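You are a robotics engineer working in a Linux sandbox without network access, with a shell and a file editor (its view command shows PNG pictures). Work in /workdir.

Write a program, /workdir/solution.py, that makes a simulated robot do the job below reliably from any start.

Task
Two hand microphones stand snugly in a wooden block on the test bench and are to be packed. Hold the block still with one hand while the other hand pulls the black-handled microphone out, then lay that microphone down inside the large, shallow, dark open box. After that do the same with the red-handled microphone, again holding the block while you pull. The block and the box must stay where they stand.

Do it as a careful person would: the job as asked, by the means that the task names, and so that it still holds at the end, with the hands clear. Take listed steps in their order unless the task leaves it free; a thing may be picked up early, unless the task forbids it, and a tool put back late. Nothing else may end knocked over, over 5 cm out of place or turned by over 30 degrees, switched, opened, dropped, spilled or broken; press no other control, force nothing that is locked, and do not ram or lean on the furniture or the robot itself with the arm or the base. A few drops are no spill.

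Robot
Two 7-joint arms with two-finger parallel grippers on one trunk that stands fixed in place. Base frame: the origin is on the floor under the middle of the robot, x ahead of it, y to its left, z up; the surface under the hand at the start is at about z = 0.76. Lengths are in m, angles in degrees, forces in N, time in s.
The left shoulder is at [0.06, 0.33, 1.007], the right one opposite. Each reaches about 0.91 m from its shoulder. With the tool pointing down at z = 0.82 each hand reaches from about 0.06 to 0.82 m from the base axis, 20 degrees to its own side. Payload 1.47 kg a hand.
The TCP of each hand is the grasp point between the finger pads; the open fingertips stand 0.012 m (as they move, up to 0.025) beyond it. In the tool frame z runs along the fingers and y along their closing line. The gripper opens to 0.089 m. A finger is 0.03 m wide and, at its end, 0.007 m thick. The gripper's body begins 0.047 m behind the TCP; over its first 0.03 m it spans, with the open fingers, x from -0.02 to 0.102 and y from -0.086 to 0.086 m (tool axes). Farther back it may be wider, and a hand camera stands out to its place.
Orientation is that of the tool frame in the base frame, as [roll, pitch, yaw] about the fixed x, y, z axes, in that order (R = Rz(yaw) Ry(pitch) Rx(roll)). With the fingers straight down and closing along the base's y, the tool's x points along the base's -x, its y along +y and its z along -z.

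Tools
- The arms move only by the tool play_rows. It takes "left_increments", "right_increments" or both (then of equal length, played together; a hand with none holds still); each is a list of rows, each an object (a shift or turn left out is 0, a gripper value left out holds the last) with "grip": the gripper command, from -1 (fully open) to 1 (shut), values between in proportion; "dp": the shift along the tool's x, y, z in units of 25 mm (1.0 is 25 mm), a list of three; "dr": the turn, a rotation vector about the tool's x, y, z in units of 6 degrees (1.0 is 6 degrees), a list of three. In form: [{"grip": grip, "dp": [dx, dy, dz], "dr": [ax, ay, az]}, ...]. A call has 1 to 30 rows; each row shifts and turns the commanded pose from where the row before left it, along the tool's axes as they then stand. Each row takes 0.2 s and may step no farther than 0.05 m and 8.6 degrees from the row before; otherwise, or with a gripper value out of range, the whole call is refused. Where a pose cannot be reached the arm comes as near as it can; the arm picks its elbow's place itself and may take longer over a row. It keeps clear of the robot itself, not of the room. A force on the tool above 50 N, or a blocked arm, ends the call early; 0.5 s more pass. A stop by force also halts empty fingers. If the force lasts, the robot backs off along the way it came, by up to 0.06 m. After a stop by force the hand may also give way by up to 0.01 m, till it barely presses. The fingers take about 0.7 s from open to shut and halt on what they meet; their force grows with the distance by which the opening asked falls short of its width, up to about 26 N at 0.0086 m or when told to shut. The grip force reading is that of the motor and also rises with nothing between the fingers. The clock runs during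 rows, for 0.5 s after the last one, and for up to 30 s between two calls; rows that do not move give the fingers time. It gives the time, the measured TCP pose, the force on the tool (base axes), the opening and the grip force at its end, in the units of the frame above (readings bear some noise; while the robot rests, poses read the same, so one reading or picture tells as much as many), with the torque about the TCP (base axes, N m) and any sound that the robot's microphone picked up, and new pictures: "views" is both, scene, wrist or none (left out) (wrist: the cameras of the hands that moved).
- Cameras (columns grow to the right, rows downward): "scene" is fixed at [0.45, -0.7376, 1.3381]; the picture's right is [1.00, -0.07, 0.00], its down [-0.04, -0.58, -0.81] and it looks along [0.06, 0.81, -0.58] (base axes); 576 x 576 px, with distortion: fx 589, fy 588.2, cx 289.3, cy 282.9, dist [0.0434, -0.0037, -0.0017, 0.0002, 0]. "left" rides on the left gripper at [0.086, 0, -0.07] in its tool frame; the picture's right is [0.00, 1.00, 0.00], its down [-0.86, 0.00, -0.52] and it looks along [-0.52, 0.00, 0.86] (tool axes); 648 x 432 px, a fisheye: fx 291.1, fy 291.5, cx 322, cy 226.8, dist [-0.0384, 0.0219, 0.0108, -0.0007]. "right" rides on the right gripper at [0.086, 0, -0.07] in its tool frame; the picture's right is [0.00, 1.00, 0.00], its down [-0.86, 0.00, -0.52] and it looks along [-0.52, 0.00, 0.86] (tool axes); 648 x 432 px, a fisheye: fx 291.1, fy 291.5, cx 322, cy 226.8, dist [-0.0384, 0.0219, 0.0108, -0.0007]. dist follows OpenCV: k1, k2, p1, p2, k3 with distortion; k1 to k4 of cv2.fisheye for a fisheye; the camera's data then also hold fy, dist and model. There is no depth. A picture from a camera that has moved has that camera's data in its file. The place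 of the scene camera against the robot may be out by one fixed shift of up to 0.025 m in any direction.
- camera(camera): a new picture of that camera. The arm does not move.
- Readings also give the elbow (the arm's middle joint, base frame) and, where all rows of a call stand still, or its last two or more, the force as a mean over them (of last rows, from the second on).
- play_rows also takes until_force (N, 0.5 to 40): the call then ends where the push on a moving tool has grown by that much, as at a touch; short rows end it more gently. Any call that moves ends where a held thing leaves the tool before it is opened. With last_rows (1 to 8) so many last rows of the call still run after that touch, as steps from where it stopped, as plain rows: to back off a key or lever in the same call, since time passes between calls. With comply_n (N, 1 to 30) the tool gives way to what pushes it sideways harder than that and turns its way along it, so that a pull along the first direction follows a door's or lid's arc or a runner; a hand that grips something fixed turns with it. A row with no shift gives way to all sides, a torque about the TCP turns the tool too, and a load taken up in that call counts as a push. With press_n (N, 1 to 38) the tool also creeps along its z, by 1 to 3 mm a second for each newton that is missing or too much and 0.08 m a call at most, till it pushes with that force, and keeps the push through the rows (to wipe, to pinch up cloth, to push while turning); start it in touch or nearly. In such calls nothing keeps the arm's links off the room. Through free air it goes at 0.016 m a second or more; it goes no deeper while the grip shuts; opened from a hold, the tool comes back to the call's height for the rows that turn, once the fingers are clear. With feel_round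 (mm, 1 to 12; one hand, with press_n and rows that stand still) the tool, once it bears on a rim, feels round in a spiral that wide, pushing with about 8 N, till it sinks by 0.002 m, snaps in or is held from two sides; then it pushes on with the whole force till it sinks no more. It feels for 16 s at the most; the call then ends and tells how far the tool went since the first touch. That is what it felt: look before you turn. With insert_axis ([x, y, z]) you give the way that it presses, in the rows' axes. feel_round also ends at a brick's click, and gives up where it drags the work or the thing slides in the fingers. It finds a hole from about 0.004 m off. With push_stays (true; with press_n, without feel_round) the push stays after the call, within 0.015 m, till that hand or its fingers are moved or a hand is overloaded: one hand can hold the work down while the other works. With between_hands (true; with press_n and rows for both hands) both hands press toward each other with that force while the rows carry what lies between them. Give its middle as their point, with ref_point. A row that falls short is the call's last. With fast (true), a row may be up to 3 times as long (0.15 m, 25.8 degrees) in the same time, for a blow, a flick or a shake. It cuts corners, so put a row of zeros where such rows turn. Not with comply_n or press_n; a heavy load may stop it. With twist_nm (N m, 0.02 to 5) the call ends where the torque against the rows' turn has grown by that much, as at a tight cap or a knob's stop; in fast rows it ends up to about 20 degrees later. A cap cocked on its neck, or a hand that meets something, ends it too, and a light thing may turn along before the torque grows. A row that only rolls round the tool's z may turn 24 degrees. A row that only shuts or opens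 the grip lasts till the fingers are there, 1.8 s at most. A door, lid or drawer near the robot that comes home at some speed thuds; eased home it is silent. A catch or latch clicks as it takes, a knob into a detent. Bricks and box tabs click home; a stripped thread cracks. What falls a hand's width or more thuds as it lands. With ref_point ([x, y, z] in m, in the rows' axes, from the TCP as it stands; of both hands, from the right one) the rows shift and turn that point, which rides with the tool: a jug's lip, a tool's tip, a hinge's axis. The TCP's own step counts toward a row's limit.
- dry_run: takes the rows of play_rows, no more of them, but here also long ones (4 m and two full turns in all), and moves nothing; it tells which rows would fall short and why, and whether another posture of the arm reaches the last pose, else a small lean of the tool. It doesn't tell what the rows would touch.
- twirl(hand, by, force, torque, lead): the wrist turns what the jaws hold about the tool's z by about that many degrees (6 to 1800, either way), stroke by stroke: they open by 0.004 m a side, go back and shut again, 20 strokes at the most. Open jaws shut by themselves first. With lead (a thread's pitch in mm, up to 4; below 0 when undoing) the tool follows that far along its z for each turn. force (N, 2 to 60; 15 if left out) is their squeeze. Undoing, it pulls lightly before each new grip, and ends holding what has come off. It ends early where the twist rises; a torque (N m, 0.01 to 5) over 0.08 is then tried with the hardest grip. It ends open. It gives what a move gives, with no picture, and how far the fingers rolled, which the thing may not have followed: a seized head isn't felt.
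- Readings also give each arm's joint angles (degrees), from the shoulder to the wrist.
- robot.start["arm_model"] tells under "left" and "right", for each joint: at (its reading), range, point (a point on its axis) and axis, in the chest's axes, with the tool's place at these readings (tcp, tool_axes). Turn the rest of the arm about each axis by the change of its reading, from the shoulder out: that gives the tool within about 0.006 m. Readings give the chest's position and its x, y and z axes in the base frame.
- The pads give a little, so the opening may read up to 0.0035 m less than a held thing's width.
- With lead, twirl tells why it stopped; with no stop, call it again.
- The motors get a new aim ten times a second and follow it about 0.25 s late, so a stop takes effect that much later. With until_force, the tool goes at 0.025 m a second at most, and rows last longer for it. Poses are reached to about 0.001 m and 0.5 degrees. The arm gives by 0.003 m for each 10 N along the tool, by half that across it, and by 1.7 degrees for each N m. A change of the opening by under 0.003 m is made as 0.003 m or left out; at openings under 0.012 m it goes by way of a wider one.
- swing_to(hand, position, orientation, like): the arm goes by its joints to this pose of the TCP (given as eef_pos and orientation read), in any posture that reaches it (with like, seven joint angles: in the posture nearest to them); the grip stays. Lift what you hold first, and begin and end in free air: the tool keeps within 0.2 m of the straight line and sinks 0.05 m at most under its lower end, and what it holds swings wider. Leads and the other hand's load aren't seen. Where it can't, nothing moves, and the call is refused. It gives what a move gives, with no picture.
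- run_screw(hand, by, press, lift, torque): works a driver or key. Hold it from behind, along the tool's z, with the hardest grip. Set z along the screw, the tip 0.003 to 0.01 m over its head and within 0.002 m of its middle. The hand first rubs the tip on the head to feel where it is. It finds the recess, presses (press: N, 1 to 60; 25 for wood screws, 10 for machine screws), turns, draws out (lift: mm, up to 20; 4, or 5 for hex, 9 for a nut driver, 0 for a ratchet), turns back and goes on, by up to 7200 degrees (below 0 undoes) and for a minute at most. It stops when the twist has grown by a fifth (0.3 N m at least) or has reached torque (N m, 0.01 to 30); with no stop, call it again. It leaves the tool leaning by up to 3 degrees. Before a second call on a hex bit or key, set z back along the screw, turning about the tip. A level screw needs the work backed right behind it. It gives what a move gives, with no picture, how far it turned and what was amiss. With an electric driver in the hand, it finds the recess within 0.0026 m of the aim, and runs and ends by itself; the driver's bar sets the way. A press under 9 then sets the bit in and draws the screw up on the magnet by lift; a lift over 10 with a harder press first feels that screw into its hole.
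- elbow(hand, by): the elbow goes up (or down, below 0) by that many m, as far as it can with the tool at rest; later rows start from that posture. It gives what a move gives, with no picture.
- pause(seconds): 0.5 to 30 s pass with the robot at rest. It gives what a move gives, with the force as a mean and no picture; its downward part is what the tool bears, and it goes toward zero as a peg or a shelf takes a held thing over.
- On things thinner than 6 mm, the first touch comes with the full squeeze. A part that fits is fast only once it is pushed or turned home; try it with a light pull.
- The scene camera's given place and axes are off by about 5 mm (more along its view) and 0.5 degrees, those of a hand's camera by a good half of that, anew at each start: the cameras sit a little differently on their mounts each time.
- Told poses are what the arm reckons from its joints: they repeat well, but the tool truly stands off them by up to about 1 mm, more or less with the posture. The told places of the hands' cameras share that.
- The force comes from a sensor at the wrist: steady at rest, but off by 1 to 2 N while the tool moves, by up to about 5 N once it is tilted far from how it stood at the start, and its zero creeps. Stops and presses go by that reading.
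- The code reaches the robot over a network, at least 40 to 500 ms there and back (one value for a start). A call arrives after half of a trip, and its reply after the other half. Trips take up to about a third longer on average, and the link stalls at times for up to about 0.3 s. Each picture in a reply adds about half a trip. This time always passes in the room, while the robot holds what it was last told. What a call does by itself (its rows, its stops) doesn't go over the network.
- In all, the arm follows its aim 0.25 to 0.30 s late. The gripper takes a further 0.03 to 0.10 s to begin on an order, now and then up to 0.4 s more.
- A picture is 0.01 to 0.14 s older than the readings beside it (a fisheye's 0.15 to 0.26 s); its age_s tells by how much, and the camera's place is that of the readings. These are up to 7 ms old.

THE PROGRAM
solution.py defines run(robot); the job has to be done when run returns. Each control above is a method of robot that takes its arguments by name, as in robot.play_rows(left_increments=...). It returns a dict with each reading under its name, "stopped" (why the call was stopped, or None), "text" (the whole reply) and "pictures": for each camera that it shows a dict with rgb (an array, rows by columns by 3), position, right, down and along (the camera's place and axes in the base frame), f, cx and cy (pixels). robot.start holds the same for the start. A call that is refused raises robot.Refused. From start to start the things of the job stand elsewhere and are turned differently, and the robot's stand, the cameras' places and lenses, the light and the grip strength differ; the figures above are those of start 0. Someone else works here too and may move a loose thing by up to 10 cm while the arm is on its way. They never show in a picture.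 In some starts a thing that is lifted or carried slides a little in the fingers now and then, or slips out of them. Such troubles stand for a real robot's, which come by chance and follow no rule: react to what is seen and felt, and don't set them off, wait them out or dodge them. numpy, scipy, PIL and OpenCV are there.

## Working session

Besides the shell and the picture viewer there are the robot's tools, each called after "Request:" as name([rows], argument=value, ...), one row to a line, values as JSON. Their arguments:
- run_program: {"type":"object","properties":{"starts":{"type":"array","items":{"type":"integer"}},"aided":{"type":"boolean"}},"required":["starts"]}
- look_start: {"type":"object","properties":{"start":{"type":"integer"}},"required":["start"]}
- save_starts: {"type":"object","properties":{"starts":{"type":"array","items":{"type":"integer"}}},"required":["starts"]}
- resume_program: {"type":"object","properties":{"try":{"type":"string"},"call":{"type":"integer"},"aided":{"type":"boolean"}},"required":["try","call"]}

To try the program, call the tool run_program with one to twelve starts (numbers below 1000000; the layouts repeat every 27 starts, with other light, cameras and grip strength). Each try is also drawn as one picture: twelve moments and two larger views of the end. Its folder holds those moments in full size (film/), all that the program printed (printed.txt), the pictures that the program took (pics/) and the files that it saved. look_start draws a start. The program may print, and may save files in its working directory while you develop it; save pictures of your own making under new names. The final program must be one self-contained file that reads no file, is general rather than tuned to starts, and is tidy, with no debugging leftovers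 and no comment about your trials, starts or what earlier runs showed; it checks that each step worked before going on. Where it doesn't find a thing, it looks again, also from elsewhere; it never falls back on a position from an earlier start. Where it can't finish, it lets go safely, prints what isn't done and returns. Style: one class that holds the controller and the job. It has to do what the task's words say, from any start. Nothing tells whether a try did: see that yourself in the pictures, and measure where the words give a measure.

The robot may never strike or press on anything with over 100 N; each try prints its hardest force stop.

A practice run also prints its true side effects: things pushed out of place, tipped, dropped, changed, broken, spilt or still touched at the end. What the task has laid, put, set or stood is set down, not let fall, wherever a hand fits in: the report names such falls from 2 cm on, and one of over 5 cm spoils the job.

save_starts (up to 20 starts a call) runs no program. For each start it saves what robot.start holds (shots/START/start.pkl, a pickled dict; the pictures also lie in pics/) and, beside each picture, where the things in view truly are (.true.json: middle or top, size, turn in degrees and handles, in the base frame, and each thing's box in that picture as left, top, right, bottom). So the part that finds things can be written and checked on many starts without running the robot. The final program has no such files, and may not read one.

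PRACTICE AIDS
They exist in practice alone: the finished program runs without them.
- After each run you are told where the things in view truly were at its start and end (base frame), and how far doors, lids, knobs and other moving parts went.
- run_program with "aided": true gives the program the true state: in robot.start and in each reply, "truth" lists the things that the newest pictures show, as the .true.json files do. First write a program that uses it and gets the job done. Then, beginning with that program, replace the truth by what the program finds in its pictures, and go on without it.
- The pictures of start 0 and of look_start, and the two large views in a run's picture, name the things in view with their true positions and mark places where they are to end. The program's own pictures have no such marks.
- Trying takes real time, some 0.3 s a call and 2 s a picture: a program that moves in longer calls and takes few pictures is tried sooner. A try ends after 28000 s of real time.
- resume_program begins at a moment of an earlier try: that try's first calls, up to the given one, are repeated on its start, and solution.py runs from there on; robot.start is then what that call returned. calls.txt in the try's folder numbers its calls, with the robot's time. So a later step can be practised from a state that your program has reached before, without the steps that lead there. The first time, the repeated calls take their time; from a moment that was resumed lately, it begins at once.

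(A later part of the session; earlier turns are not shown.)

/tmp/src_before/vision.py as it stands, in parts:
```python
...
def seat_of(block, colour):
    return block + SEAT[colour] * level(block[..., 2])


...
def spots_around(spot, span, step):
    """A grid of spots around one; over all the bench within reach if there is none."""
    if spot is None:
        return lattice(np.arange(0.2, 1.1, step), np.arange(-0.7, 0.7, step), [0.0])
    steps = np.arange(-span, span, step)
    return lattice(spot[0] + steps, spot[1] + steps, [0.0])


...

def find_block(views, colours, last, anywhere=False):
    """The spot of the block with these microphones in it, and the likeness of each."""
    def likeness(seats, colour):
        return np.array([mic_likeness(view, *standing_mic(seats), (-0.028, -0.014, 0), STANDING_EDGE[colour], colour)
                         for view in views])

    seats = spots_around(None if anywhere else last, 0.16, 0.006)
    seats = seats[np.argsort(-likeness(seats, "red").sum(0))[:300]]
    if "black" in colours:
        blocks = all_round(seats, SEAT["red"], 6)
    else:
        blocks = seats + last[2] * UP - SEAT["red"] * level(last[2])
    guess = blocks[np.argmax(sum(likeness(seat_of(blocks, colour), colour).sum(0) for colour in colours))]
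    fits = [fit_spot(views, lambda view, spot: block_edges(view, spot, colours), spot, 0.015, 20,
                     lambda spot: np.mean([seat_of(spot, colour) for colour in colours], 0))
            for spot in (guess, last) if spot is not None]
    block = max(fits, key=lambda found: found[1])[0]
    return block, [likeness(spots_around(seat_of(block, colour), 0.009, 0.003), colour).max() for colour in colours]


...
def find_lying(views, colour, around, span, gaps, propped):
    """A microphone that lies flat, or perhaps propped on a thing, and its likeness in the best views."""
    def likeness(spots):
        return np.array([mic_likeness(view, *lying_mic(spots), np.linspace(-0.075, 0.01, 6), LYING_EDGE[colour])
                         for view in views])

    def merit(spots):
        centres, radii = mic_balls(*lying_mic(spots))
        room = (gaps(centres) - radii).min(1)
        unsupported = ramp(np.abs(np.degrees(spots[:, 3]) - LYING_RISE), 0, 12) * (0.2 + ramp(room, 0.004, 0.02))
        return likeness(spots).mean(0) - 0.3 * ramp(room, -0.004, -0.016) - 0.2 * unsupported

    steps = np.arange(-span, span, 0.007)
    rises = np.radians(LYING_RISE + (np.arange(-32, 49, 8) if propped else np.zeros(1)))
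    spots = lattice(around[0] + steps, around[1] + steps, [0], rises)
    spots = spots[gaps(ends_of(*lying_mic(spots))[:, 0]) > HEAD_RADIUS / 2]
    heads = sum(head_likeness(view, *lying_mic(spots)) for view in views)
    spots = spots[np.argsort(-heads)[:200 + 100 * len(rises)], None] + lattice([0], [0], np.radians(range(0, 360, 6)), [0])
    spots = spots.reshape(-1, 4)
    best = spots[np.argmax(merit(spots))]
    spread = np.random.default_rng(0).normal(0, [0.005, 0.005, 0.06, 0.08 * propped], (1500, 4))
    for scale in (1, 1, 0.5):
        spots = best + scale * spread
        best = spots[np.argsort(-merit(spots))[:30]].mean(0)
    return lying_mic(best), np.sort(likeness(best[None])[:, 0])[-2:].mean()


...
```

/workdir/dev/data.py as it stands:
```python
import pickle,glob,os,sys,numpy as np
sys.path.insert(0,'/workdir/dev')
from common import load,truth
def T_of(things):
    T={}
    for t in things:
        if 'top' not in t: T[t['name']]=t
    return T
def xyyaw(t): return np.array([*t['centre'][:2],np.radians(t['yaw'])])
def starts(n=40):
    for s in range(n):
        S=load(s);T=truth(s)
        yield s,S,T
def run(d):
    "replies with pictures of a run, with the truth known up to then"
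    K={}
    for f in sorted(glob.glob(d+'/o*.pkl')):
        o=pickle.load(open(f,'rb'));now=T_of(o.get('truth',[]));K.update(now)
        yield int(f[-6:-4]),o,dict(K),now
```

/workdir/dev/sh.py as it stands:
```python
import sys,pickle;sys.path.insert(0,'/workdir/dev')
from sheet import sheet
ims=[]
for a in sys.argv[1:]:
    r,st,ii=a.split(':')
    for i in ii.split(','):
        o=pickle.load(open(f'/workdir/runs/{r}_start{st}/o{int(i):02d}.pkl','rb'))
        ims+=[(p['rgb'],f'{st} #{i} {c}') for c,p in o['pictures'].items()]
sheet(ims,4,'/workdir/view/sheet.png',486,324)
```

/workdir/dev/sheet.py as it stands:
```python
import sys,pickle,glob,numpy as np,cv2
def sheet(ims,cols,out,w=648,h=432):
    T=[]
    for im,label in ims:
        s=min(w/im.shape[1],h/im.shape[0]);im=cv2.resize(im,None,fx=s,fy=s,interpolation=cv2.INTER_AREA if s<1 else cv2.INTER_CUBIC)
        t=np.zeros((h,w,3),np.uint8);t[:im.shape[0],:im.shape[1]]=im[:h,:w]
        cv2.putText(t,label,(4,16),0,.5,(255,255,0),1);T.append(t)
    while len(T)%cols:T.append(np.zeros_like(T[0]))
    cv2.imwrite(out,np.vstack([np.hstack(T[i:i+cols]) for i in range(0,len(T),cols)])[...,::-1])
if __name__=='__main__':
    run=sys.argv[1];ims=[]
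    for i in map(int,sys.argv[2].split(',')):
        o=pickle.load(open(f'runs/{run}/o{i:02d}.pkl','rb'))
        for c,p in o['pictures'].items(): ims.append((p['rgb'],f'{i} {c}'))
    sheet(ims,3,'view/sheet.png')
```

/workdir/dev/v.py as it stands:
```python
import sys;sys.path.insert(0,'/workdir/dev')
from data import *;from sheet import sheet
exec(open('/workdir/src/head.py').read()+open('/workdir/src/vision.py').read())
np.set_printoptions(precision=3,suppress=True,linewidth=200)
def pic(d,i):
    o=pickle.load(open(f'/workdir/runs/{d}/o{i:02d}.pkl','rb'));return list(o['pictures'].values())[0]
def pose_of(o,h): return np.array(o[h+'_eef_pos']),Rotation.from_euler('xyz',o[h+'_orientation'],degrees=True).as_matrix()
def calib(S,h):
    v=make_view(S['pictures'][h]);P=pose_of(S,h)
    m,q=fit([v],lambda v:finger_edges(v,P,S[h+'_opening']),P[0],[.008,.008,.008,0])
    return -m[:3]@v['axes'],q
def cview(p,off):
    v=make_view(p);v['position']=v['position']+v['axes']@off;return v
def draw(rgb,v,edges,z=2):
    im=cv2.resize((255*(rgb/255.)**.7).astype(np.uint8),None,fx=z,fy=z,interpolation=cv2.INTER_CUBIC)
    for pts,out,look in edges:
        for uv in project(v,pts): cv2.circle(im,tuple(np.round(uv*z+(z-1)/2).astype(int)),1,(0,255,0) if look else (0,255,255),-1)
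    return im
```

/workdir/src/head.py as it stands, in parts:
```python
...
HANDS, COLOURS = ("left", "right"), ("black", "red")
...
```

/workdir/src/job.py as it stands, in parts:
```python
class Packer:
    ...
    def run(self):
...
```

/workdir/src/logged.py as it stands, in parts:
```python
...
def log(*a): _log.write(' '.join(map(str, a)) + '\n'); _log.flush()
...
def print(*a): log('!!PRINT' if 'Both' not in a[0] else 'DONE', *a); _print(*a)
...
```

Request:
run_program(starts=[159,93,95,96,97,113,132,170], aided=true)

```text
start 159: the program ran to its end; ended at 191 s after 98 calls; force stops 0; side effects: none; picture: runs/013_start159/film.png
truly, at the start (base frame, m): microphone block middle [0.856, 0.106, 0.79], turned -75.0 degrees; black hand microphone middle [0.848, 0.135, 0.857], turned -75.0 degrees; flat gift box top [0.538, -0.16, 0.763], turned -145.0 degrees; red hand microphone middle [0.863, 0.077, 0.857], turned -75.0 degrees; flat gift box middle [0.538, -0.16, 0.778], turned -145.0 degrees; blue AA cell middle [0.723, -0.239, 0.767], turned -100.0 degrees; clear adapter pack middle [0.665, -0.346, 0.768], turned -144.0 degrees; sponge middle [0.583, -0.428, 0.776]; green AA cell middle [0.781, -0.194, 0.767], turned -121.0 degrees; orange AA cell middle [0.75, -0.304, 0.767], turned -140.0 degrees; white AA cell middle [0.785, -0.254, 0.767], turned -157.0 degrees
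truly, at the end (base frame, m): microphone block middle [0.856, 0.107, 0.79], turned -75.0 degrees; black hand microphone middle [0.544, -0.209, 0.784], turned 126.0 degrees; flat gift box top [0.538, -0.16, 0.763], turned -145.0 degrees; red hand microphone middle [0.508, -0.142, 0.783], turned -31.0 degrees; flat gift box middle [0.538, -0.16, 0.778], turned -145.0 degrees; sponge middle [0.583, -0.428, 0.776]; blue AA cell middle [0.723, -0.239, 0.767], turned -100.0 degrees; green AA cell middle [0.781, -0.194, 0.767], turned -121.0 degrees; clear adapter pack middle [0.665, -0.346, 0.768], turned -144.0 degrees; orange AA cell middle [0.75, -0.304, 0.767], turned -140.0 degrees; white AA cell middle [0.785, -0.254, 0.767], turned -157.0 degrees; cell test button middle [0.853, -0.165, 0.785], slid to -0.0 (shut 0.0, open 0.002); spare XLR plug middle [0.73, -0.602, 0.773], turned 39.0 degrees
truly, parts that move: recorder power switch turns from -12 (shut) to 12 (open) degrees: -12 at the start, -12 to -12 on the way, -12 at the end; record button slides from 0 (shut) to 2 (open) mm: -0 at the start, -0 to -0 on the way, -0 at the end; stop button slides from 0 (shut) to 2 (open) mm: -0 at the start, -0 to -0 on the way, -0 at the end; erase button slides from 0 (shut) to 2 (open) mm: -0 at the start, -0 to -0 on the way, -0 at the end; copy button slides from 0 (shut) to 2 (open) mm: -0 at the start, -0 to -0 on the way, -0 at the end; backup drive power switch turns from -12 (shut) to 12 (open) degrees: -12 at the start, -12 to -12 on the way, -12 at the end; cell test button slides from 0 (shut) to 2 (open) mm: -0 at the start, -0 to -0 on the way, -0 at the end; cell tester cradle spring contact slides from 0 (shut) to 5 (open) mm: -0 at the start, -0 to -0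 on the way, -0 at the end
Trouble: dropped on purpose.
Both microphones lie in the box.

start 93: the program ran to its end; ended at 160 s after 91 calls; force stops 0; side effects: none; picture: runs/013_start93/film.png
truly, at the start (base frame, m): microphone block middle [0.82, 0.071, 0.79], turned -75.0 degrees; black hand microphone middle [0.812, 0.1, 0.857], turned -75.0 degrees; flat gift box top [0.564, -0.105, 0.763], turned 44.0 degrees; red hand microphone middle [0.828, 0.042, 0.857], turned -75.0 degrees; flat gift box middle [0.564, -0.105, 0.778], turned 44.0 degrees
truly, at the end (base frame, m): microphone block middle [0.821, 0.07, 0.79], turned -73.0 degrees; black hand microphone middle [0.588, -0.124, 0.783], turned -135.0 degrees; flat gift box top [0.564, -0.105, 0.763], turned 44.0 degrees; red hand microphone middle [0.525, -0.072, 0.783], turned -47.0 degrees; flat gift box middle [0.564, -0.105, 0.778], turned 44.0 degrees; record button middle [1.001, 0.03, 0.805], slid to -0.0 (shut 0.0, open 0.002); recorder power switch middle [1.018, 0.052, 0.806], turned to -12.0 degrees (shut -12.0, open 12.0); stop button middle [0.985, 0.009, 0.805], slid to -0.0 (shut 0.0, open 0.002); erase button middle [0.969, -0.011, 0.805], slid to -0.0 (shut 0.0, open 0.002); copy button middle [0.886, -0.067, 0.799], slid to -0.0 (shut 0.0, open 0.002); blue AA cell middle [0.687, -0.274, 0.767], turned -100.0 degrees; backup drive power switch middle [0.922, -0.061, 0.8], turned to -12.0 degrees (shut -12.0, open 12.0); green AA cell middle [0.746, -0.23, 0.767], turned -121.0 degrees; card backup drive middle [0.898, -0.085, 0.778], turned -146.0 degrees; cell tester cradle spring contact middle [0.833, -0.167, 0.79], slid to -0.0 (shut 0.0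, open 0.005); field recorder middle [1.02, -0.002, 0.781], turned -127.0 degrees
truly, parts that move: recorder power switch turns from -12 (shut) to 12 (open) degrees: -12 at the start, -12 to -12 on the way, -12 at the end; record button slides from 0 (shut) to 2 (open) mm: -0 at the start, -0 to -0 on the way, -0 at the end; stop button slides from 0 (shut) to 2 (open) mm: -0 at the start, -0 to -0 on the way, -0 at the end; erase button slides from 0 (shut) to 2 (open) mm: -0 at the start, -0 to -0 on the way, -0 at the end; copy button slides from 0 (shut) to 2 (open) mm: -0 at the start, -0 to -0 on the way, -0 at the end; backup drive power switch turns from -12 (shut) to 12 (open) degrees: -12 at the start, -12 to -12 on the way, -12 at the end; level meter power button slides from 0 (shut) to 2 (open) mm: -0 at the start, -0 to -0 on the way, -0 at the end; cell tester cradle spring contact slides from 0 (shut) to 5 (open) mm: -0 at the start, -0 to -0 on the way, -0 at the end
Trouble: dropped on purpose.
Both microphones lie in the box.

start 95: the program ran to its end; ended at 234 s after 137 calls; force stops 0; side effects: mic black was dropped, not set down; black hand microphone was let fall 9 cm into its place; picture: runs/013_start95/film.png
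truly, at the start (base frame, m): microphone block middle [0.785, 0.036, 0.79], turned -75.0 degrees; black hand microphone middle [0.777, 0.064, 0.857], turned -75.0 degrees; flat gift box top [0.482, -0.182, 0.763], turned 38.0 degrees; red hand microphone middle [0.793, 0.007, 0.857], turned -75.0 degrees; flat gift box middle [0.482, -0.182, 0.778], turned 38.0 degrees; blue AA cell middle [0.652, -0.31, 0.767], turned -100.0 degrees; clear adapter pack middle [0.594, -0.417, 0.768], turned -144.0 degrees; green AA cell middle [0.711, -0.265, 0.767], turned -121.0 degrees; sponge middle [0.513, -0.498, 0.776]; orange AA cell middle [0.679, -0.375, 0.767], turned -140.0 degrees; white AA cell middle [0.714, -0.325, 0.767], turned -157.0 degrees; cell test button middle [0.782, -0.236, 0.785], slid to -0.0 (shut 0.0, open 0.002); cell tester cradle spring contact middle [0.798, -0.203, 0.79], slid to -0.0 (shut 0.0, open 0.005)
truly, at the end (base frame, m): microphone block middle [0.785, 0.035, 0.79], turned -74.0 degrees; black hand microphone middle [0.497, -0.223, 0.783], turned -50.0 degrees; flat gift box top [0.482, -0.182, 0.763], turned 38.0 degrees; red hand microphone middle [0.449, -0.155, 0.783], turned -51.0 degrees; flat gift box middle [0.482, -0.182, 0.778], turned 38.0 degrees; record button middle [0.965, -0.005, 0.805], slid to -0.0 (shut 0.0, open 0.002); recorder power switch middle [0.982, 0.017, 0.806], turned to -12.0 degrees (shut -12.0, open 12.0); stop button middle [0.95, -0.026, 0.805], slid to -0.0 (shut 0.0, open 0.002); erase button middle [0.934, -0.047, 0.805], slid to -0.0 (shut 0.0, open 0.002); blue AA cell middle [0.652, -0.31, 0.767], turned -100.0 degrees; copy button middle [0.851, -0.103, 0.799], slid to -0.0 (shut 0.0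, open 0.002); backup drive power switch middle [0.887, -0.097, 0.8], turned to -12.0 degrees (shut -12.0, open 12.0); green AA cell middle [0.711, -0.265, 0.767], turned -121.0 degrees; card backup drive middle [0.863, -0.12, 0.778], turned -146.0 degrees; field recorder middle [0.984, -0.037, 0.781], turned -127.0 degrees; red memory card middle [0.873, -0.135, 0.795], turned -146.0 degrees
truly, parts that move: cell test button slides from 0 (shut) to 2 (open) mm: -0 at the start, -0 to -0 on the way, -0 at the end; cell tester cradle spring contact slides from 0 (shut) to 5 (open) mm: -0 at the start, -0 to -0 on the way, -0 at the end; recorder power switch turns from -12 (shut) to 12 (open) degrees: -12 at the start, -12 to -12 on the way, -12 at the end; record button slides from 0 (shut) to 2 (open) mm: -0 at the start, -0 to -0 on the way, -0 at the end; stop button slides from 0 (shut) to 2 (open) mm: -0 at the start, -0 to -0 on the way, -0 at the end; erase button slides from 0 (shut) to 2 (open) mm: -0 at the start, -0 to -0 on the way, -0 at the end; copy button slides from 0 (shut) to 2 (open) mm: -0 at the start, -0 to -0 on the way, -0 at the end; backup drive power switch turns from -12 (shut) to 12 (open) degrees: -12 at the start, -12 to -12 on the way, -12 at the end
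Trouble: dropped on purpose.
Trouble: stopped in row 6 (right hand): the held thing left the tool; the commanded pose is now the measured one.
Trouble: stopped in row 9 (right hand): the held thing left the tool; the commanded pose is now the measured one.
Both microphones lie in the box.

start 96: the program ran to its end; ended at 171 s after 91 calls; force stops 0; side effects: mic black was dropped, not set down; black hand microphone was let fall 10 cm into its place; picture: runs/013_start96/film.png
truly, at the start (base frame, m): microphone block middle [0.82, 0.071, 0.79], turned -75.0 degrees; black hand microphone middle [0.812, 0.1, 0.857], turned -75.0 degrees; flat gift box top [0.585, -0.085, 0.763], turned -119.0 degrees; red hand microphone middle [0.828, 0.042, 0.857], turned -75.0 degrees; flat gift box middle [0.585, -0.085, 0.778], turned -119.0 degrees
truly, at the end (base frame, m): microphone block middle [0.821, 0.071, 0.79], turned -75.0 degrees; black hand microphone middle [0.626, -0.098, 0.783], turned -28.0 degrees; flat gift box top [0.586, -0.085, 0.763], turned -119.0 degrees; red hand microphone middle [0.547, -0.072, 0.783], turned -29.0 degrees; flat gift box middle [0.586, -0.085, 0.778], turned -119.0 degrees; record button middle [1.001, 0.03, 0.805], slid to -0.0 (shut 0.0, open 0.002); recorder power switch middle [1.018, 0.052, 0.806], turned to -12.0 degrees (shut -12.0, open 12.0); stop button middle [0.985, 0.009, 0.805], slid to -0.0 (shut 0.0, open 0.002); erase button middle [0.969, -0.012, 0.805], slid to -0.0 (shut 0.0, open 0.002); copy button middle [0.886, -0.067, 0.799], slid to -0.0 (shut 0.0, open 0.002); blue AA cell middle [0.687, -0.274, 0.767], turned -100.0 degrees; backup drive power switch middle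 [0.922, -0.062, 0.8], turned to -12.0 degrees (shut -12.0, open 12.0); green AA cell middle [0.746, -0.23, 0.767], turned -121.0 degrees; card backup drive middle [0.898, -0.085, 0.778], turned -146.0 degrees; field recorder middle [1.02, -0.002, 0.781], turned -127.0 degrees; red memory card middle [0.908, -0.1, 0.795], turned -146.0 degrees
truly, parts that move: recorder power switch turns from -12 (shut) to 12 (open) degrees: -12 at the start, -12 to -12 on the way, -12 at the end; record button slides from 0 (shut) to 2 (open) mm: -0 at the start, -0 to -0 on the way, -0 at the end; stop button slides from 0 (shut) to 2 (open) mm: -0 at the start, -0 to -0 on the way, -0 at the end; erase button slides from 0 (shut) to 2 (open) mm: -0 at the start, -0 to -0 on the way, -0 at the end; copy button slides from 0 (shut) to 2 (open) mm: -0 at the start, -0 to -0 on the way, -0 at the end; backup drive power switch turns from -12 (shut) to 12 (open) degrees: -12 at the start, -12 to -12 on the way, -12 at the end; level meter power button slides from 0 (shut) to 2 (open) mm: -0 at the start, -0 to -0 on the way, -0 at the end; cell tester cradle spring contact slides from 0 (shut) to 5 (open) mm: -0 at the start, -0 to -0 on the way, -0 at the end
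Trouble: dropped on purpose.
Both microphones lie in the box.

start 97: the program ran to its end; ended at 188 s after 91 calls; force stops 0; side effects: mic black was dropped, not set down; black hand microphone was let fall 9 cm into its place; picture: runs/013_start97/film.png
truly, at the start (base frame, m): microphone block middle [0.82, 0.071, 0.79], turned -75.0 degrees; black hand microphone middle [0.812, 0.1, 0.857], turned -75.0 degrees; flat gift box top [0.499, -0.16, 0.763], turned -129.0 degrees; red hand microphone middle [0.828, 0.042, 0.857], turned -75.0 degrees; flat gift box middle [0.499, -0.16, 0.778], turned -129.0 degrees; blue AA cell middle [0.687, -0.274, 0.767], turned -100.0 degrees; clear adapter pack middle [0.629, -0.382, 0.768], turned -144.0 degrees; sponge middle [0.548, -0.463, 0.776]; green AA cell middle [0.746, -0.23, 0.767], turned -121.0 degrees; orange AA cell middle [0.714, -0.339, 0.767], turned -140.0 degrees; white AA cell middle [0.75, -0.29, 0.767], turned -157.0 degrees
truly, at the end (base frame, m): microphone block middle [0.819, 0.07, 0.79], turned -75.0 degrees; black hand microphone middle [0.531, -0.186, 0.783], turned -37.0 degrees; flat gift box top [0.5, -0.16, 0.763], turned -129.0 degrees; red hand microphone middle [0.464, -0.132, 0.783], turned -38.0 degrees; flat gift box middle [0.5, -0.16, 0.778], turned -129.0 degrees; record button middle [1.001, 0.03, 0.805], slid to -0.0 (shut 0.0, open 0.002); recorder power switch middle [1.018, 0.052, 0.806], turned to -12.0 degrees (shut -12.0, open 12.0); stop button middle [0.985, 0.009, 0.805], slid to -0.0 (shut 0.0, open 0.002); erase button middle [0.969, -0.011, 0.805], slid to -0.0 (shut 0.0, open 0.002); copy button middle [0.886, -0.067, 0.799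], slid to -0.0 (shut 0.0, open 0.002); blue AA cell middle [0.687, -0.274, 0.767], turned -100.0 degrees; backup drive power switch middle [0.922, -0.061, 0.8], turned to -12.0 degrees (shut -12.0, open 12.0); green AA cell middle [0.746, -0.23, 0.767], turned -121.0 degrees; card backup drive middle [0.898, -0.085, 0.778], turned -146.0 degrees; field recorder middle [1.02, -0.002, 0.781], turned -127.0 degrees; red memory card middle [0.908, -0.1, 0.795], turned -146.0 degrees
truly, parts that move: recorder power switch turns from -12 (shut) to 12 (open) degrees: -12 at the start, -12 to -12 on the way, -12 at the end; record button slides from 0 (shut) to 2 (open) mm: -0 at the start, -0 to -0 on the way, -0 at the end; stop button slides from 0 (shut) to 2 (open) mm: -0 at the start, -0 to -0 on the way, -0 at the end; erase button slides from 0 (shut) to 2 (open) mm: -0 at the start, -0 to -0 on the way, -0 at the end; copy button slides from 0 (shut) to 2 (open) mm: -0 at the start, -0 to -0 on the way, -0 at the end; backup drive power switch turns from -12 (shut) to 12 (open) degrees: -12 at the start, -12 to -12 on the way, -12 at the end; cell test button slides from 0 (shut) to 2 (open) mm: -0 at the start, -0 to -0 on the way, -0 at the end; level meter power button slides from 0 (shut) to 2 (open) mm: -0 at the start, -0 to -0 on the way, -0 at the end
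Trouble: dropped on purpose.
Both microphones lie in the box.

start 113: the program ran to its end; ended at 180 s after 91 calls; force stops 0; side effects: mic red was dropped, not set down; red hand microphone was let fall 8 cm into its place; picture: runs/013_start113/film.png
truly, at the start (base frame, m): microphone block middle [0.785, 0.106, 0.79], turned -75.0 degrees; black hand microphone middle [0.777, 0.135, 0.857], turned -75.0 degrees; flat gift box top [0.521, -0.074, 0.763], turned 54.0 degrees; red hand microphone middle [0.793, 0.077, 0.857], turned -75.0 degrees; flat gift box middle [0.521, -0.074, 0.778], turned 54.0 degrees; blue AA cell middle [0.652, -0.239, 0.767], turned -100.0 degrees; clear adapter pack middle [0.594, -0.346, 0.768], turned -144.0 degrees; sponge middle [0.513, -0.428, 0.776]
truly, at the end (base frame, m): microphone block middle [0.785, 0.105, 0.79], turned -75.0 degrees; black hand microphone middle [0.553, -0.099, 0.783], turned -36.0 degrees; flat gift box top [0.521, -0.074, 0.763], turned 54.0 degrees; red hand microphone middle [0.482, -0.059, 0.783], turned -35.0 degrees; flat gift box middle [0.521, -0.074, 0.778], turned 54.0 degrees; blue AA cell middle [0.652, -0.239, 0.767], turned -100.0 degrees; green AA cell middle [0.711, -0.194, 0.767], turned -121.0 degrees; cell tester cradle spring contact middle [0.798, -0.132, 0.79], slid to -0.0 (shut 0.0, open 0.005); cell test button middle [0.782, -0.165, 0.785], slid to -0.0 (shut 0.0, open 0.002); white AA cell middle [0.714, -0.254, 0.767], turned -157.0 degrees; orange AA cell middle [0.679, -0.304, 0.767], turned -140.0 degrees; clear adapter pack middle [0.594, -0.346, 0.768], turned -144.0 degrees; cell tester middle [0.806, -0.162, 0.776], turned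 -125.0 degrees; copy button middle [0.851, -0.032, 0.799], slid to -0.0 (shut 0.0, open 0.002); card backup drive middle [0.863, -0.049, 0.778], turned -146.0 degrees; red memory card middle [0.873, -0.064, 0.795], turned -146.0 degrees
truly, parts that move: recorder power switch turns from -12 (shut) to 12 (open) degrees: -12 at the start, -12 to -12 on the way, -12 at the end; record button slides from 0 (shut) to 2 (open) mm: -0 at the start, -0 to -0 on the way, -0 at the end; stop button slides from 0 (shut) to 2 (open) mm: -0 at the start, -0 to -0 on the way, -0 at the end; erase button slides from 0 (shut) to 2 (open) mm: -0 at the start, -0 to -0 on the way, -0 at the end; copy button slides from 0 (shut) to 2 (open) mm: -0 at the start, -0 to -0 on the way, -0 at the end; backup drive power switch turns from -12 (shut) to 12 (open) degrees: -12 at the start, -12 to -12 on the way, -12 at the end; cell tester cradle spring contact slides from 0 (shut) to 5 (open) mm: -0 at the start, -0 to -0 on the way, -0 at the end; cell test button slides from 0 (shut) to 2 (open) mm: -0 at the start, -0 to -0 on the way, -0 at the end
Trouble: dropped on purpose.
Both microphones lie in the box.

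start 132: the program ran to its end; ended at 156 s after 91 calls; force stops 0; side effects: mic red was dropped, not set down; red hand microphone was let fall 11 cm into its place; picture: runs/013_start132/film.png
truly, at the start (base frame, m): microphone block middle [0.856, 0.106, 0.79], turned -75.0 degrees; black hand microphone middle [0.848, 0.135, 0.857], turned -75.0 degrees; flat gift box top [0.538, -0.16, 0.763], turned -145.0 degrees; red hand microphone middle [0.863, 0.077, 0.857], turned -75.0 degrees; flat gift box middle [0.538, -0.16, 0.778], turned -145.0 degrees; blue AA cell middle [0.723, -0.239, 0.767], turned -100.0 degrees; clear adapter pack middle [0.665, -0.346, 0.768], turned -144.0 degrees; sponge middle [0.583, -0.428, 0.776]; orange AA cell middle [0.75, -0.304, 0.767], turned -140.0 degrees; green AA cell middle [0.781, -0.194, 0.767], turned -121.0 degrees; white AA cell middle [0.785, -0.254, 0.767], turned -157.0 degrees
truly, at the end (base frame, m): microphone block middle [0.856, 0.107, 0.79], turned -75.0 degrees; black hand microphone middle [0.56, -0.19, 0.783], turned -152.0 degrees; flat gift box top [0.539, -0.16, 0.763], turned -145.0 degrees; red hand microphone middle [0.557, -0.122, 0.783], turned 108.0 degrees; sponge middle [0.583, -0.428, 0.776]; clear adapter pack middle [0.665, -0.346, 0.768], turned -144.0 degrees; spare XLR plug middle [0.73, -0.602, 0.773], turned 39.0 degrees
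truly, parts that move: copy button slides from 0 (shut) to 2 (open) mm: -0 at the start, -0 to -0 on the way, -0 at the end; stop button slides from 0 (shut) to 2 (open) mm: -0 at the start, -0 to -0 on the way, -0 at the end; erase button slides from 0 (shut) to 2 (open) mm: -0 at the start, -0 to -0 on the way, -0 at the end; record button slides from 0 (shut) to 2 (open) mm: -0 at the start, -0 to -0 on the way, -0 at the end; recorder power switch turns from -12 (shut) to 12 (open) degrees: -12 at the start, -12 to -12 on the way, -12 at the end; backup drive power switch turns from -12 (shut) to 12 (open) degrees: -12 at the start, -12 to -12 on the way, -12 at the end; cell test button slides from 0 (shut) to 2 (open) mm: -0 at the start, -0 to -0 on the way, -0 at the end; cell tester cradle spring contact slides from 0 (shut) to 5 (open) mm: -0 at the start, -0 to -0 on the way, -0 at the end
Trouble: dropped on purpose.
Trouble: the block is out of the hands' reach.
Trouble: the block is out of the hands' reach.
Trouble: the block is out of the hands' reach.
Not done: the red microphone is not packed.

start 170: the program ran to its end; ended at 162 s after 93 calls; force stops 0; side effects: mic black was dropped, not set down; black hand microphone was let fall 10 cm into its place; picture: runs/013_start170/film.png
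truly, at the start (base frame, m): microphone block middle [0.82, 0.071, 0.79], turned -75.0 degrees; black hand microphone middle [0.812, 0.1, 0.857], turned -75.0 degrees; flat gift box top [0.573, -0.112, 0.763], turned -151.0 degrees; red hand microphone middle [0.828, 0.042, 0.857], turned -75.0 degrees; flat gift box middle [0.573, -0.112, 0.778], turned -151.0 degrees
truly, at the end (base frame, m): microphone block middle [0.821, 0.07, 0.79], turned -75.0 degrees; black hand microphone middle [0.588, -0.148, 0.783], turned -59.0 degrees; flat gift box top [0.573, -0.112, 0.763], turned -151.0 degrees; red hand microphone middle [0.551, -0.074, 0.783], turned -61.0 degrees; flat gift box middle [0.573, -0.112, 0.778], turned -151.0 degrees; record button middle [1.001, 0.03, 0.805], slid to -0.0 (shut 0.0, open 0.002); recorder power switch middle [1.018, 0.052, 0.806], turned to -12.0 degrees (shut -12.0, open 12.0); stop button middle [0.985, 0.009, 0.805], slid to -0.0 (shut 0.0, open 0.002); erase button middle [0.969, -0.011, 0.805], slid to -0.0 (shut 0.0, open 0.002); blue AA cell middle [0.687, -0.274, 0.767], turned -100.0 degrees; copy button middle [0.886, -0.067, 0.799], slid to -0.0 (shut 0.0, open 0.002); backup drive power switch middle [0.922, -0.061, 0.8], turned to -12.0 degrees (shut -12.0, open 12.0); green AA cell middle [0.746, -0.23, 0.767], turned -121.0 degrees; card backup drive middle [0.898, -0.085, 0.778], turned -146.0 degrees; field recorder middle [1.02, -0.002, 0.781], turned -127.0 degrees; red memory card middle [0.908, -0.1, 0.795], turned -146.0 degrees
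truly, parts that move: recorder power switch turns from -12 (shut) to 12 (open) degrees: -12 at the start, -12 to -12 on the way, -12 at the end; record button slides from 0 (shut) to 2 (open) mm: -0 at the start, -0 to -0 on the way, -0 at the end; stop button slides from 0 (shut) to 2 (open) mm: -0 at the start, -0 to -0 on the way, -0 at the end; erase button slides from 0 (shut) to 2 (open) mm: -0 at the start, -0 to -0 on the way, -0 at the end; copy button slides from 0 (shut) to 2 (open) mm: -0 at the start, -0 to -0 on the way, -0 at the end; backup drive power switch turns from -12 (shut) to 12 (open) degrees: -12 at the start, -12 to -12 on the way, -12 at the end; level meter power button slides from 0 (shut) to 2 (open) mm: -0 at the start, -0 to -0 on the way, -0 at the end; cell tester cradle spring contact slides from 0 (shut) to 5 (open) mm: -0 at the start, -0 to -0 on the way, -0 at the end
Trouble: dropped on purpose.
Both microphones lie in the box.
```

```bash
cd /workdir && cat > dev/after.sh <<'EOF'
#!/bin/bash
# after.sh run start [n] [regex]: the log from the first trouble on
awk '/!!DROP|!!PRINT/{f=1} f' /workdir/runs/$1_start$2/log.txt | grep -E "${4:-SEE find_lying|!!|pick_up|lay/l|lay/grip|inhand}" | grep -v picture | sed -E 's/ q=\[.*\]//; s/play_rows //; s/\[[-0-9. e]+\] like/like/; s/ +/ /g; s/stopped in row.*asked/touch/; s/cpu.*//' | cut -c1-150 | head -${3:-40}
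EOF
chmod +x dev/after.sh; echo 96; dev/after.sh 013 96 24; echo 95; dev/after.sh 013 95 44; echo 132; dev/after.sh 013 132 14 'SEE|!!'; echo 159;dev/after.sh 013 159 4 '!!';dev/after.sh 013 93 4 '!!'
```

```text
96
!!DROP black 1 [ 0.6281 -0.0867 0.8953]
t=41.8 lay/grip right p=[0.6279, -0.0868, 0.8954] F=[-0.1, 0.0, 0.1] w=0.0749 
t=45.1 lay/grip right p=[0.6278, -0.0868, 0.8953] F=[-0.3, -0.1, 0.1] w=0.0 
!!PRINT Trouble: dropped on purpose.
!!RECOVER
 SEE find_lying black 3 like 0.85 err 9.4 mm along 9 across -1 up -0 tilt 85/85 
t=80.6 swing_to pick_up/swing_over/swing right p=[0.6334, -0.0768, 1.04] F=[-0.3, 0.0, 0.1] w=0.0889 
 SEE find_lying black 1 like 0.79 err 4.1 mm along -1 across -4 up -0 tilt 86/85 
t=83.6 pick_up/move right p=[0.6336, -0.0907, 0.8947] F=[0.1, -0.5, 0.4] w=0.0889 
 SEE find_lying black 2 like 0.80 err 2.4 mm along -2 across -2 up -0 tilt 85/85 
t=85.8 pick_up/move right p=[0.6309, -0.0883, 0.8946] F=[-0.3, -0.3, 0.3] w=0.0889 
t=87.2 pick_up/grip right p=[0.6309, -0.0885, 0.8945] F=[-0.4, -0.2, 0.2] w=0.0515 
t=88.3 pick_up/move right p=[0.6317, -0.0887, 0.8447] F=[-0.5, -0.1, 0.4] w=0.0515 
t=92.5 pick_up/touch right p=[0.6315, -0.0887, 0.7949] F=[-0.1, 0.1, 0.5] w=0.0515 
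t=94.2 pick_up/take/grip right p=[0.6315, -0.0882, 0.7954] F=[-0.9, -0.4, 2.8] w=0.0339 
t=97.5 pick_up/take/move right p=[0.6309, -0.0894, 0.893] F=[-0.4, 0.0, -2.8] w=0.0339 
t=98.7 lay/lay/move right p=[0.6241, -0.0972, 0.895] F=[-0.6, -0.2, -2.5] w=0.0339 
t=102.1 lay/lay/lower/move right p=[0.6302, -0.0864, 0.8403] F=[-0.5, 0.0, -2.2] w=0.0339 
t=106.3 lay/lay/lower/touch right p=[0.6305, -0.0867, 0.7955] F=[-0.3, 0.0, -2.1] w=0.0339 touch; the commanded pose now lies on the row's line, as fa
t=107.5 lay/lay/grip right p=[0.6295, -0.0862, 0.7957] F=[-0.2, 0.1, 0.2] w=0.0519 
t=109.2 lay/lay/move right p=[0.63, -0.086, 0.8961] F=[-0.4, -0.1, -0.1] w=0.0519 
t=111.0 lay/lay/grip right p=[0.63, -0.0861, 0.896] F=[-0.3, -0.2, 0.0] w=0.0889 
 SEE find_lying black 1 like 0.86 err 2.8 mm along 0 across -3 up -0 tilt 86/85 
t=113.4 lay/lay/rise right p=[0.5845, -0.1058, 1.0192] F=[-0.4, 0.0, -0.2] w=0.0889 
95
!!DROP black 1 [ 0.5151 -0.2013 0.8949]
t=39.2 lay/grip right p=[0.515, -0.2014, 0.8947] F=[0.6, 0.4, -0.2] w=0.0752 
t=42.2 lay/grip right p=[0.515, -0.2014, 0.8948] F=[0.3, 0.5, -0.3] w=0.0 
!!PRINT Trouble: dropped on purpose.
!!RECOVER
 SEE find_lying black 3 like 0.81 err 2.8 mm along -3 across 1 up 0 tilt 85/85 
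t=73.6 swing_to pick_up/swing_over/swing right p=[0.5064, -0.1972, 1.0401] F=[0.4, 0.8, -0.2] w=0.0889 
 SEE find_lying black 1 like 0.97 err 3.9 mm along 3 across 2 up -0 tilt 86/85 
t=76.2 pick_up/move right p=[0.5107, -0.194, 0.8945] F=[0.0, 0.6, -0.2] w=0.0889 
 SEE find_lying black 2 like 0.95 err 2.8 mm along 2 across 2 up -0 tilt 86/85 
t=78.2 pick_up/move right p=[0.5101, -0.1928, 0.8945] F=[0.2, 0.7, -0.1] w=0.0889 
t=79.3 pick_up/grip right p=[0.5101, -0.1928, 0.8945] F=[0.3, 0.5, -0.1] w=0.0517 
t=80.3 pick_up/move right p=[0.5098, -0.1942, 0.8448] F=[0.0, 0.8, -0.3] w=0.0517 
t=84.3 pick_up/touch right p=[0.5094, -0.1951, 0.7941] F=[0.0, 0.9, 0.0] w=0.0517 
t=86.0 pick_up/take/grip right p=[0.5091, -0.1949, 0.7943] F=[-0.5, 0.4, -0.2] w=0.0343 
t=87.6 pick_up/take/move right p=[0.5097, -0.1946, 0.8371] F=[0.5, 0.5, 0.2] w=0.0 stopped in row 6 (right hand): the held thing left the tool; the co
!!PRINT Trouble: stopped in row 6 (right hand): the held thing left the tool; the commanded pose is now the measured one.
!!RECOVER
 SEE find_lying black 3 like 0.86 err 12.2 mm along 12 across -0 up -0 tilt 86/86 
t=111.9 swing_to pick_up/swing_over/swing right p=[0.52, -0.185, 1.0401] F=[0.2, 0.7, 0.1] w=0.0889 
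 SEE find_lying black 1 like 0.95 err 0.9 mm along 1 across -1 up -0 tilt 85/86 
t=114.5 pick_up/move right p=[0.5105, -0.1921, 0.8941] F=[0.0, 0.4, 0.0] w=0.0889 
 SEE find_lying black 2 like 0.95 err 1.2 mm along 1 across -1 up -0 tilt 85/86 
t=116.2 pick_up/move right p=[0.512, -0.1931, 0.8948] F=[0.0, 0.6, 0.0] w=0.0889 
t=117.4 pick_up/grip right p=[0.5121, -0.1931, 0.8949] F=[0.0, 0.7, 0.2] w=0.0519 
t=118.6 pick_up/move right p=[0.5111, -0.1921, 0.8448] F=[0.3, 0.8, -0.4] w=0.0519 
t=122.6 pick_up/touch right p=[0.511, -0.1923, 0.7942] F=[0.0, 0.8, 0.1] w=0.0519 
t=124.3 pick_up/take/grip right p=[0.511, -0.1922, 0.7944] F=[-0.1, 0.6, 0.1] w=0.0341 
t=126.5 pick_up/take/move right p=[0.5113, -0.1927, 0.8624] F=[0.4, 0.7, -0.2] w=0.0 stopped in row 9 (right hand): the held thing left the tool; the 
!!PRINT Trouble: stopped in row 9 (right hand): the held thing left the tool; the commanded pose is now the measured one.
!!RECOVER
 SEE find_lying black 3 like 0.86 err 12.2 mm along 12 across 0 up -0 tilt 86/85 
t=152.2 swing_to pick_up/swing_over/swing right p=[0.5206, -0.1832, 1.0398] F=[0.4, 0.8, -0.4] w=0.0889 
 SEE find_lying black 1 like 0.94 err 3.0 mm along 3 across -1 up -0 tilt 86/85 
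t=154.8 pick_up/move right p=[0.513, -0.1905, 0.8952] F=[0.3, 0.4, -0.1] w=0.0889 
 SEE find_lying black 2 like 0.94 err 4.1 mm along 4 across -1 up -0 tilt 85/85 
t=156.7 pick_up/move right p=[0.515, -0.1888, 0.8942] F=[0.0, 0.3, -0.1] w=0.0889 
t=157.9 pick_up/grip right p=[0.515, -0.1888, 0.8942] F=[0.1, 0.5, 0.0] w=0.0517 
t=158.9 pick_up/move right p=[0.5134, -0.1895, 0.845] F=[0.2, 0.4, 0.1] w=0.0517 
t=162.9 pick_up/touch right p=[0.5135, -0.1896, 0.7956] F=[0.0, 0.6, -0.1] w=0.0517 
t=164.1 pick_up/take/grip right p=[0.5135, -0.1896, 0.7957] F=[0.1, 0.6, 0.2] w=0.0348 
t=167.2 pick_up/take/move right p=[0.5142, -0.1887, 0.8946] F=[0.1, 0.9, -2.8] w=0.0348 
t=168.3 lay/lay/move right p=[0.5202, -0.2001, 0.8945] F=[-0.4, 0.7, -3.0] w=0.0348 
t=170.8 lay/lay/lower/move right p=[0.5098, -0.2111, 0.8398] F=[0.1, 0.7, -2.6] w=0.0348 
132
!!DROP red 0.8567053682146326 [ 0.5759 -0.073 0.904 ]
!!PRINT Trouble: dropped on purpose.
!!RECOVER
 SEE find_box 3 like 0.97 err 7.1 mm -0.6 deg 
 SEE find_block ('red',) 3 like 0.63 err 158.7 mm -32.5 deg 
 SEE find_lying black 3 like 0.74 err 4.6 mm along 4 across -1 up -0 tilt 85/85 
!!PRINT Trouble: the block is out of the hands' reach.
!!RECOVER
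 SEE find_box 3 like 0.96 err 8.8 mm -0.1 deg 
 SEE find_block ('red',) 3 like 0.62 err 181.7 mm -56.3 deg 
 SEE find_lying black 3 like 0.74 err 3.1 mm along 3 across -1 up -0 tilt 85/85 
!!PRINT Trouble: the block is out of the hands' reach.
!!RECOVER
 SEE find_box 3 like 0.96 err 8.3 mm -0.2 deg 
159
!!DROP black 0.8103447591714023 [ 0.5986 -0.1185 0.9039]
!!PRINT Trouble: dropped on purpose.
!!RECOVER
!!SLID black [-0.0061 -0.0008 0.0185 0.0009] [ 0.0016 0.0002 0.006 -0.0005] t 106.2
!!DROP black 0.37838512190144596 [0.6855 0.0098 0.9255]
!!PRINT Trouble: dropped on purpose.
!!RECOVER
!!SLID black [-0.0086 0.0004 0.0153 -0.0001] [ 0.0116 -0.0002 0.0088 0.0313] t 86.4
```

```bash
cd /workdir && grep -H "SLID" runs/*/log.txt | sed 's/runs.//; s/.log.txt//' | cut -c1-150; grep -E "inhand|pull/take|pull/move" runs/013_start95/log.txt | sed -E 's/ q=\[.*\]//; s/play_rows //' | cut -c1-130
python3 - <<'EOF'
p='/workdir/src/vision.py';s=open(p).read()
def sub(a,b):
    global s
    assert s.count(a)==1,(s.count(a),a)
    s=s.replace(a,b)
sub('''    return block, [likeness(spots_around(seat_of(block, colour), 0.009, 0.003), colour).max() for colour in colours]''',
'''    return block, [better_half(likeness(spots_around(seat_of(block, colour), 0.009, 0.003), colour).max(1))
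                   for colour in colours]''')
sub('''np.sort(likeness(best[None])[:, 0])[-2:].mean()''','''better_half(likeness(best[None])[:, 0])''')
sub('''def find_block(''','''def better_half(likeness):
    """A thing's likeness over several views; it may be hidden in the others."""
    return np.sort(likeness)[len(likeness) // 2:].mean()


def find_block(''')
open(p,'w').write(s)
EOF
cat > dev/t_stand.py <<'EOF'
from v import *
for d in sorted(sum([glob.glob(f'/workdir/runs/{r}') for r in sys.argv[1:]],[])):
    R=list(run(d));seen=set()
    for n,(i,o,K,now) in enumerate(R):
        if i and 'scene' in o['pictures'] and 'look_around' in o['who']:
            grp=[r for r in R[n:n+3] if 'look_around' in r[1]['who']];K=grp[-1][2]
            P=[(c,p) for r in grp for c,p in r[1]['pictures'].items()];V=[cview(p,R[-1][1]['shift'][c]) for c,p in P]
            st=[c for c in COLOURS if K[c+' hand microphone']['tilt']<10];blk=xyyaw(K['microphone block'])
            if tuple(st) in seen: continue
            seen.add(tuple(st));out=[]
            for cols in (COLOURS,COLOURS[1:]):
                b,q=find_block(V,cols,blk,True);out.append('%s err %3.0f'%(np.round(q,2),1000*np.linalg.norm((b-blk)[:2])))
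            print(d[-12:],i,st,out)
EOF
python3 dev/t_stand.py '010_*' 011_start133 '013_*'
```

```text
008_start54:!!SLID red h [-0.0095  0.0596  0.0159 -0.0004] [-0.0087 -0.0007  0.017  -0.0001] t 85.8
008_start56:!!SLID red h [-0.0078  0.0593  0.016  -0.0002] [-0.0083  0.0006  0.0153 -0.0001] t 93.2
008_start57:!!SLID red h [-0.0079  0.0597  0.0163 -0.0001] [-0.0081  0.0011  0.0163  0.0004] t 75.5
008_start61:!!SLID red h [-0.0084  0.0599  0.0155 -0.    ] [-0.0082  0.      0.0159 -0.0001] t 75.4
008_start67:!!SLID red h [-0.012   0.0589  0.0068 -0.    ] [-0.0082  0.0005  0.0152 -0.0004] t 78.2
008_start71:!!SLID red h [-0.0078  0.0602  0.016  -0.0003] [-0.0083  0.0001  0.0166 -0.0003] t 82.5
008_start71:!!SLID red h [-0.0083  0.0001  0.0166 -0.0003] [-0.0158  0.0008  0.0189  0.0017] t 85.0
008_start73:!!SLID red h [-0.0087  0.0602  0.0153 -0.0002] [-0.008  -0.      0.0162 -0.0001] t 86.1
008_start75:!!SLID red h [-0.0081  0.0591  0.0163 -0.0002] [-0.0081 -0.0005  0.0159 -0.0001] t 87.1
008_start77:!!SLID red h [-0.0081  0.0594  0.0171 -0.0005] [-0.0082  0.      0.0164 -0.0001] t 88.7
008_start78:!!SLID black [-0.0079 -0.0024  0.016   0.0007] [-0.0132 -0.0013  0.0153  0.0003] t 47.2
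008_start80:!!SLID red h [-0.0079  0.0599  0.0161 -0.0002] [-0.0078  0.0003  0.0151 -0.0002] t 96.3
009_start86:!!SLID black [-0.0085  0.0009  0.0137  0.0008] [-0.0073  0.0001  0.0178 -0.0016] t 98.5
010_start113:!!SLID red h [-0.0089 -0.0003  0.0148 -0.0004] [-0.0081  0.0005  0.0164 -0.0046] t 268.8
010_start132:!!SLID red h [-0.0107 -0.0004  0.0147 -0.0002] [ 0.0172  0.0005  0.006  -0.0092] t 147.2
010_start132:!!SLID red h [ 0.0172  0.0005  0.006  -0.0092] [ 0.0182  0.0006  0.0117 -0.0186] t 150.5
010_start132:!!SLID red h [ 0.0182  0.0006  0.0117 -0.0186] [ 0.019   0.0003  0.0139 -0.0226] t 175.7
012_start186:!!SLID black [-0.0089 -0.0003  0.0152 -0.0001] [-0.0047 -0.0012  0.0166 -0.0014] t 55.3
013_start113:!!SLID red h [-0.0094 -0.0013  0.0155 -0.0004] [-0.0136  0.0001  0.0174 -0.0004] t 163.0
013_start159:!!SLID black [-0.0061 -0.0008  0.0185  0.0009] [ 0.0016  0.0002  0.006  -0.0005] t 106.2
013_start159:!!SLID red h [-0.0072 -0.0002  0.0177  0.0009] [-0.0176 -0.0001  0.0175  0.0068] t 159.2
013_start159:!!SLID red h [-0.0176 -0.0001  0.0175  0.0068] [-0.0168  0.0004  0.0201  0.0024] t 183.4
013_start170:!!SLID black [-0.008  -0.0006  0.0143 -0.0001] [ 0.0152 -0.0008  0.0049 -0.0093] t 91.7
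013_start93:!!SLID black [-0.0086  0.0004  0.0153 -0.0001] [ 0.0116 -0.0002  0.0088  0.0313] t 86.4
013_start93:!!SLID black [ 0.0116 -0.0002  0.0088  0.0313] [ 0.0114  0.0002  0.008  -0.0085] t 92.6
t=22.8 pull/move right p=[0.704, 0.0444, 0.9009] F=[-0.4, 0.8, -1.0] w=0.0889 
t=25.2 pull/move right p=[0.7069, 0.0446, 0.901] F=[-0.3, 1.1, -1.4] w=0.0473 
t=28.5 pull/move right p=[0.7666, 0.0613, 0.8715] F=[0.4, 0.5, -0.7] w=0.0473 
t=29.5 pull/take/grip right p=[0.766, 0.0613, 0.8713] F=[0.4, 1.4, -0.8] w=0.0343 
   inhand black [-0.0087  0.001   0.0152 -0.    ]
t=31.9 pull/take/move right p=[0.7677, 0.0613, 0.9408] F=[0.0, 0.6, -3.5] w=0.0343 
t=33.5 pull/move right p=[0.6898, 0.0399, 0.9413] F=[0.0, 0.3, -3.3] w=0.0343 
t=200.8 pull/move right p=[0.7197, -0.011, 0.9002] F=[-0.9, 1.7, -0.4] w=0.0889 
t=203.2 pull/move right p=[0.7231, -0.0115, 0.9007] F=[-1.0, 1.3, -0.5] w=0.0464 
t=206.6 pull/move right p=[0.7838, 0.0065, 0.8709] F=[-0.9, 1.3, -0.4] w=0.0464 
t=207.6 pull/take/grip right p=[0.7839, 0.0062, 0.8712] F=[-1.2, 0.7, -0.4] w=0.0343 
   inhand red h [-0.0091  0.0016  0.0141  0.0008]
t=210.0 pull/take/move right p=[0.7838, 0.0052, 0.9409] F=[-1.1, 1.3, -3.5] w=0.0343 
t=211.4 pull/move right p=[0.7062, -0.0156, 0.9407] F=[-0.6, 1.3, -3.5] w=0.0343 
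010_start113 15 [] ['[0.05 0.06] err   3', '[0.06] err   3']
010_start132 15 [] ['[0.25 0.27] err 189', '[0.31] err 165']
/010_start93 6 ['red'] ['[0.06 0.79] err  21', '[0.82] err   3']
/010_start95 6 ['red'] ['[0.07 0.86] err   7', '[0.91] err   3']
/010_start96 6 ['red'] ['[0.02 0.88] err   2', '[0.88] err   2']
/010_start97 6 ['red'] ['[0.02 0.86] err   4', '[0.86] err   4']
011_start133 15 ['red'] ['[-0.01  0.8 ] err   1', '[0.8] err   1']
013_start113 15 [] ['[0.06 0.07] err   4', '[0.07] err   4']
013_start132 15 [] ['[0.35 0.44] err 410', '[0.31] err 158']
013_start159 6 ['red'] ['[0.27 0.24] err 624', '[0.27] err   5']
013_start170 6 ['red'] ['[0.02 0.87] err   3', '[0.87] err   3']
/013_start93 6 ['red'] ['[0.02 0.78] err   1', '[0.78] err   1']
/013_start95 6 ['red'] ['[0.06 0.87] err   7', '[0.91] err   3']
/013_start96 6 ['red'] ['[0.02 0.86] err   2', '[0.87] err   2']
/013_start97 6 ['red'] ['[0.   0.91] err   4', '[0.92] err   4']
```

```bash
cd /workdir && python3 dev/sh.py 013:159:6,7,8,9 013:93:6,7,8,9 013:93:10,13,14,15
```

```text
(no output)
```

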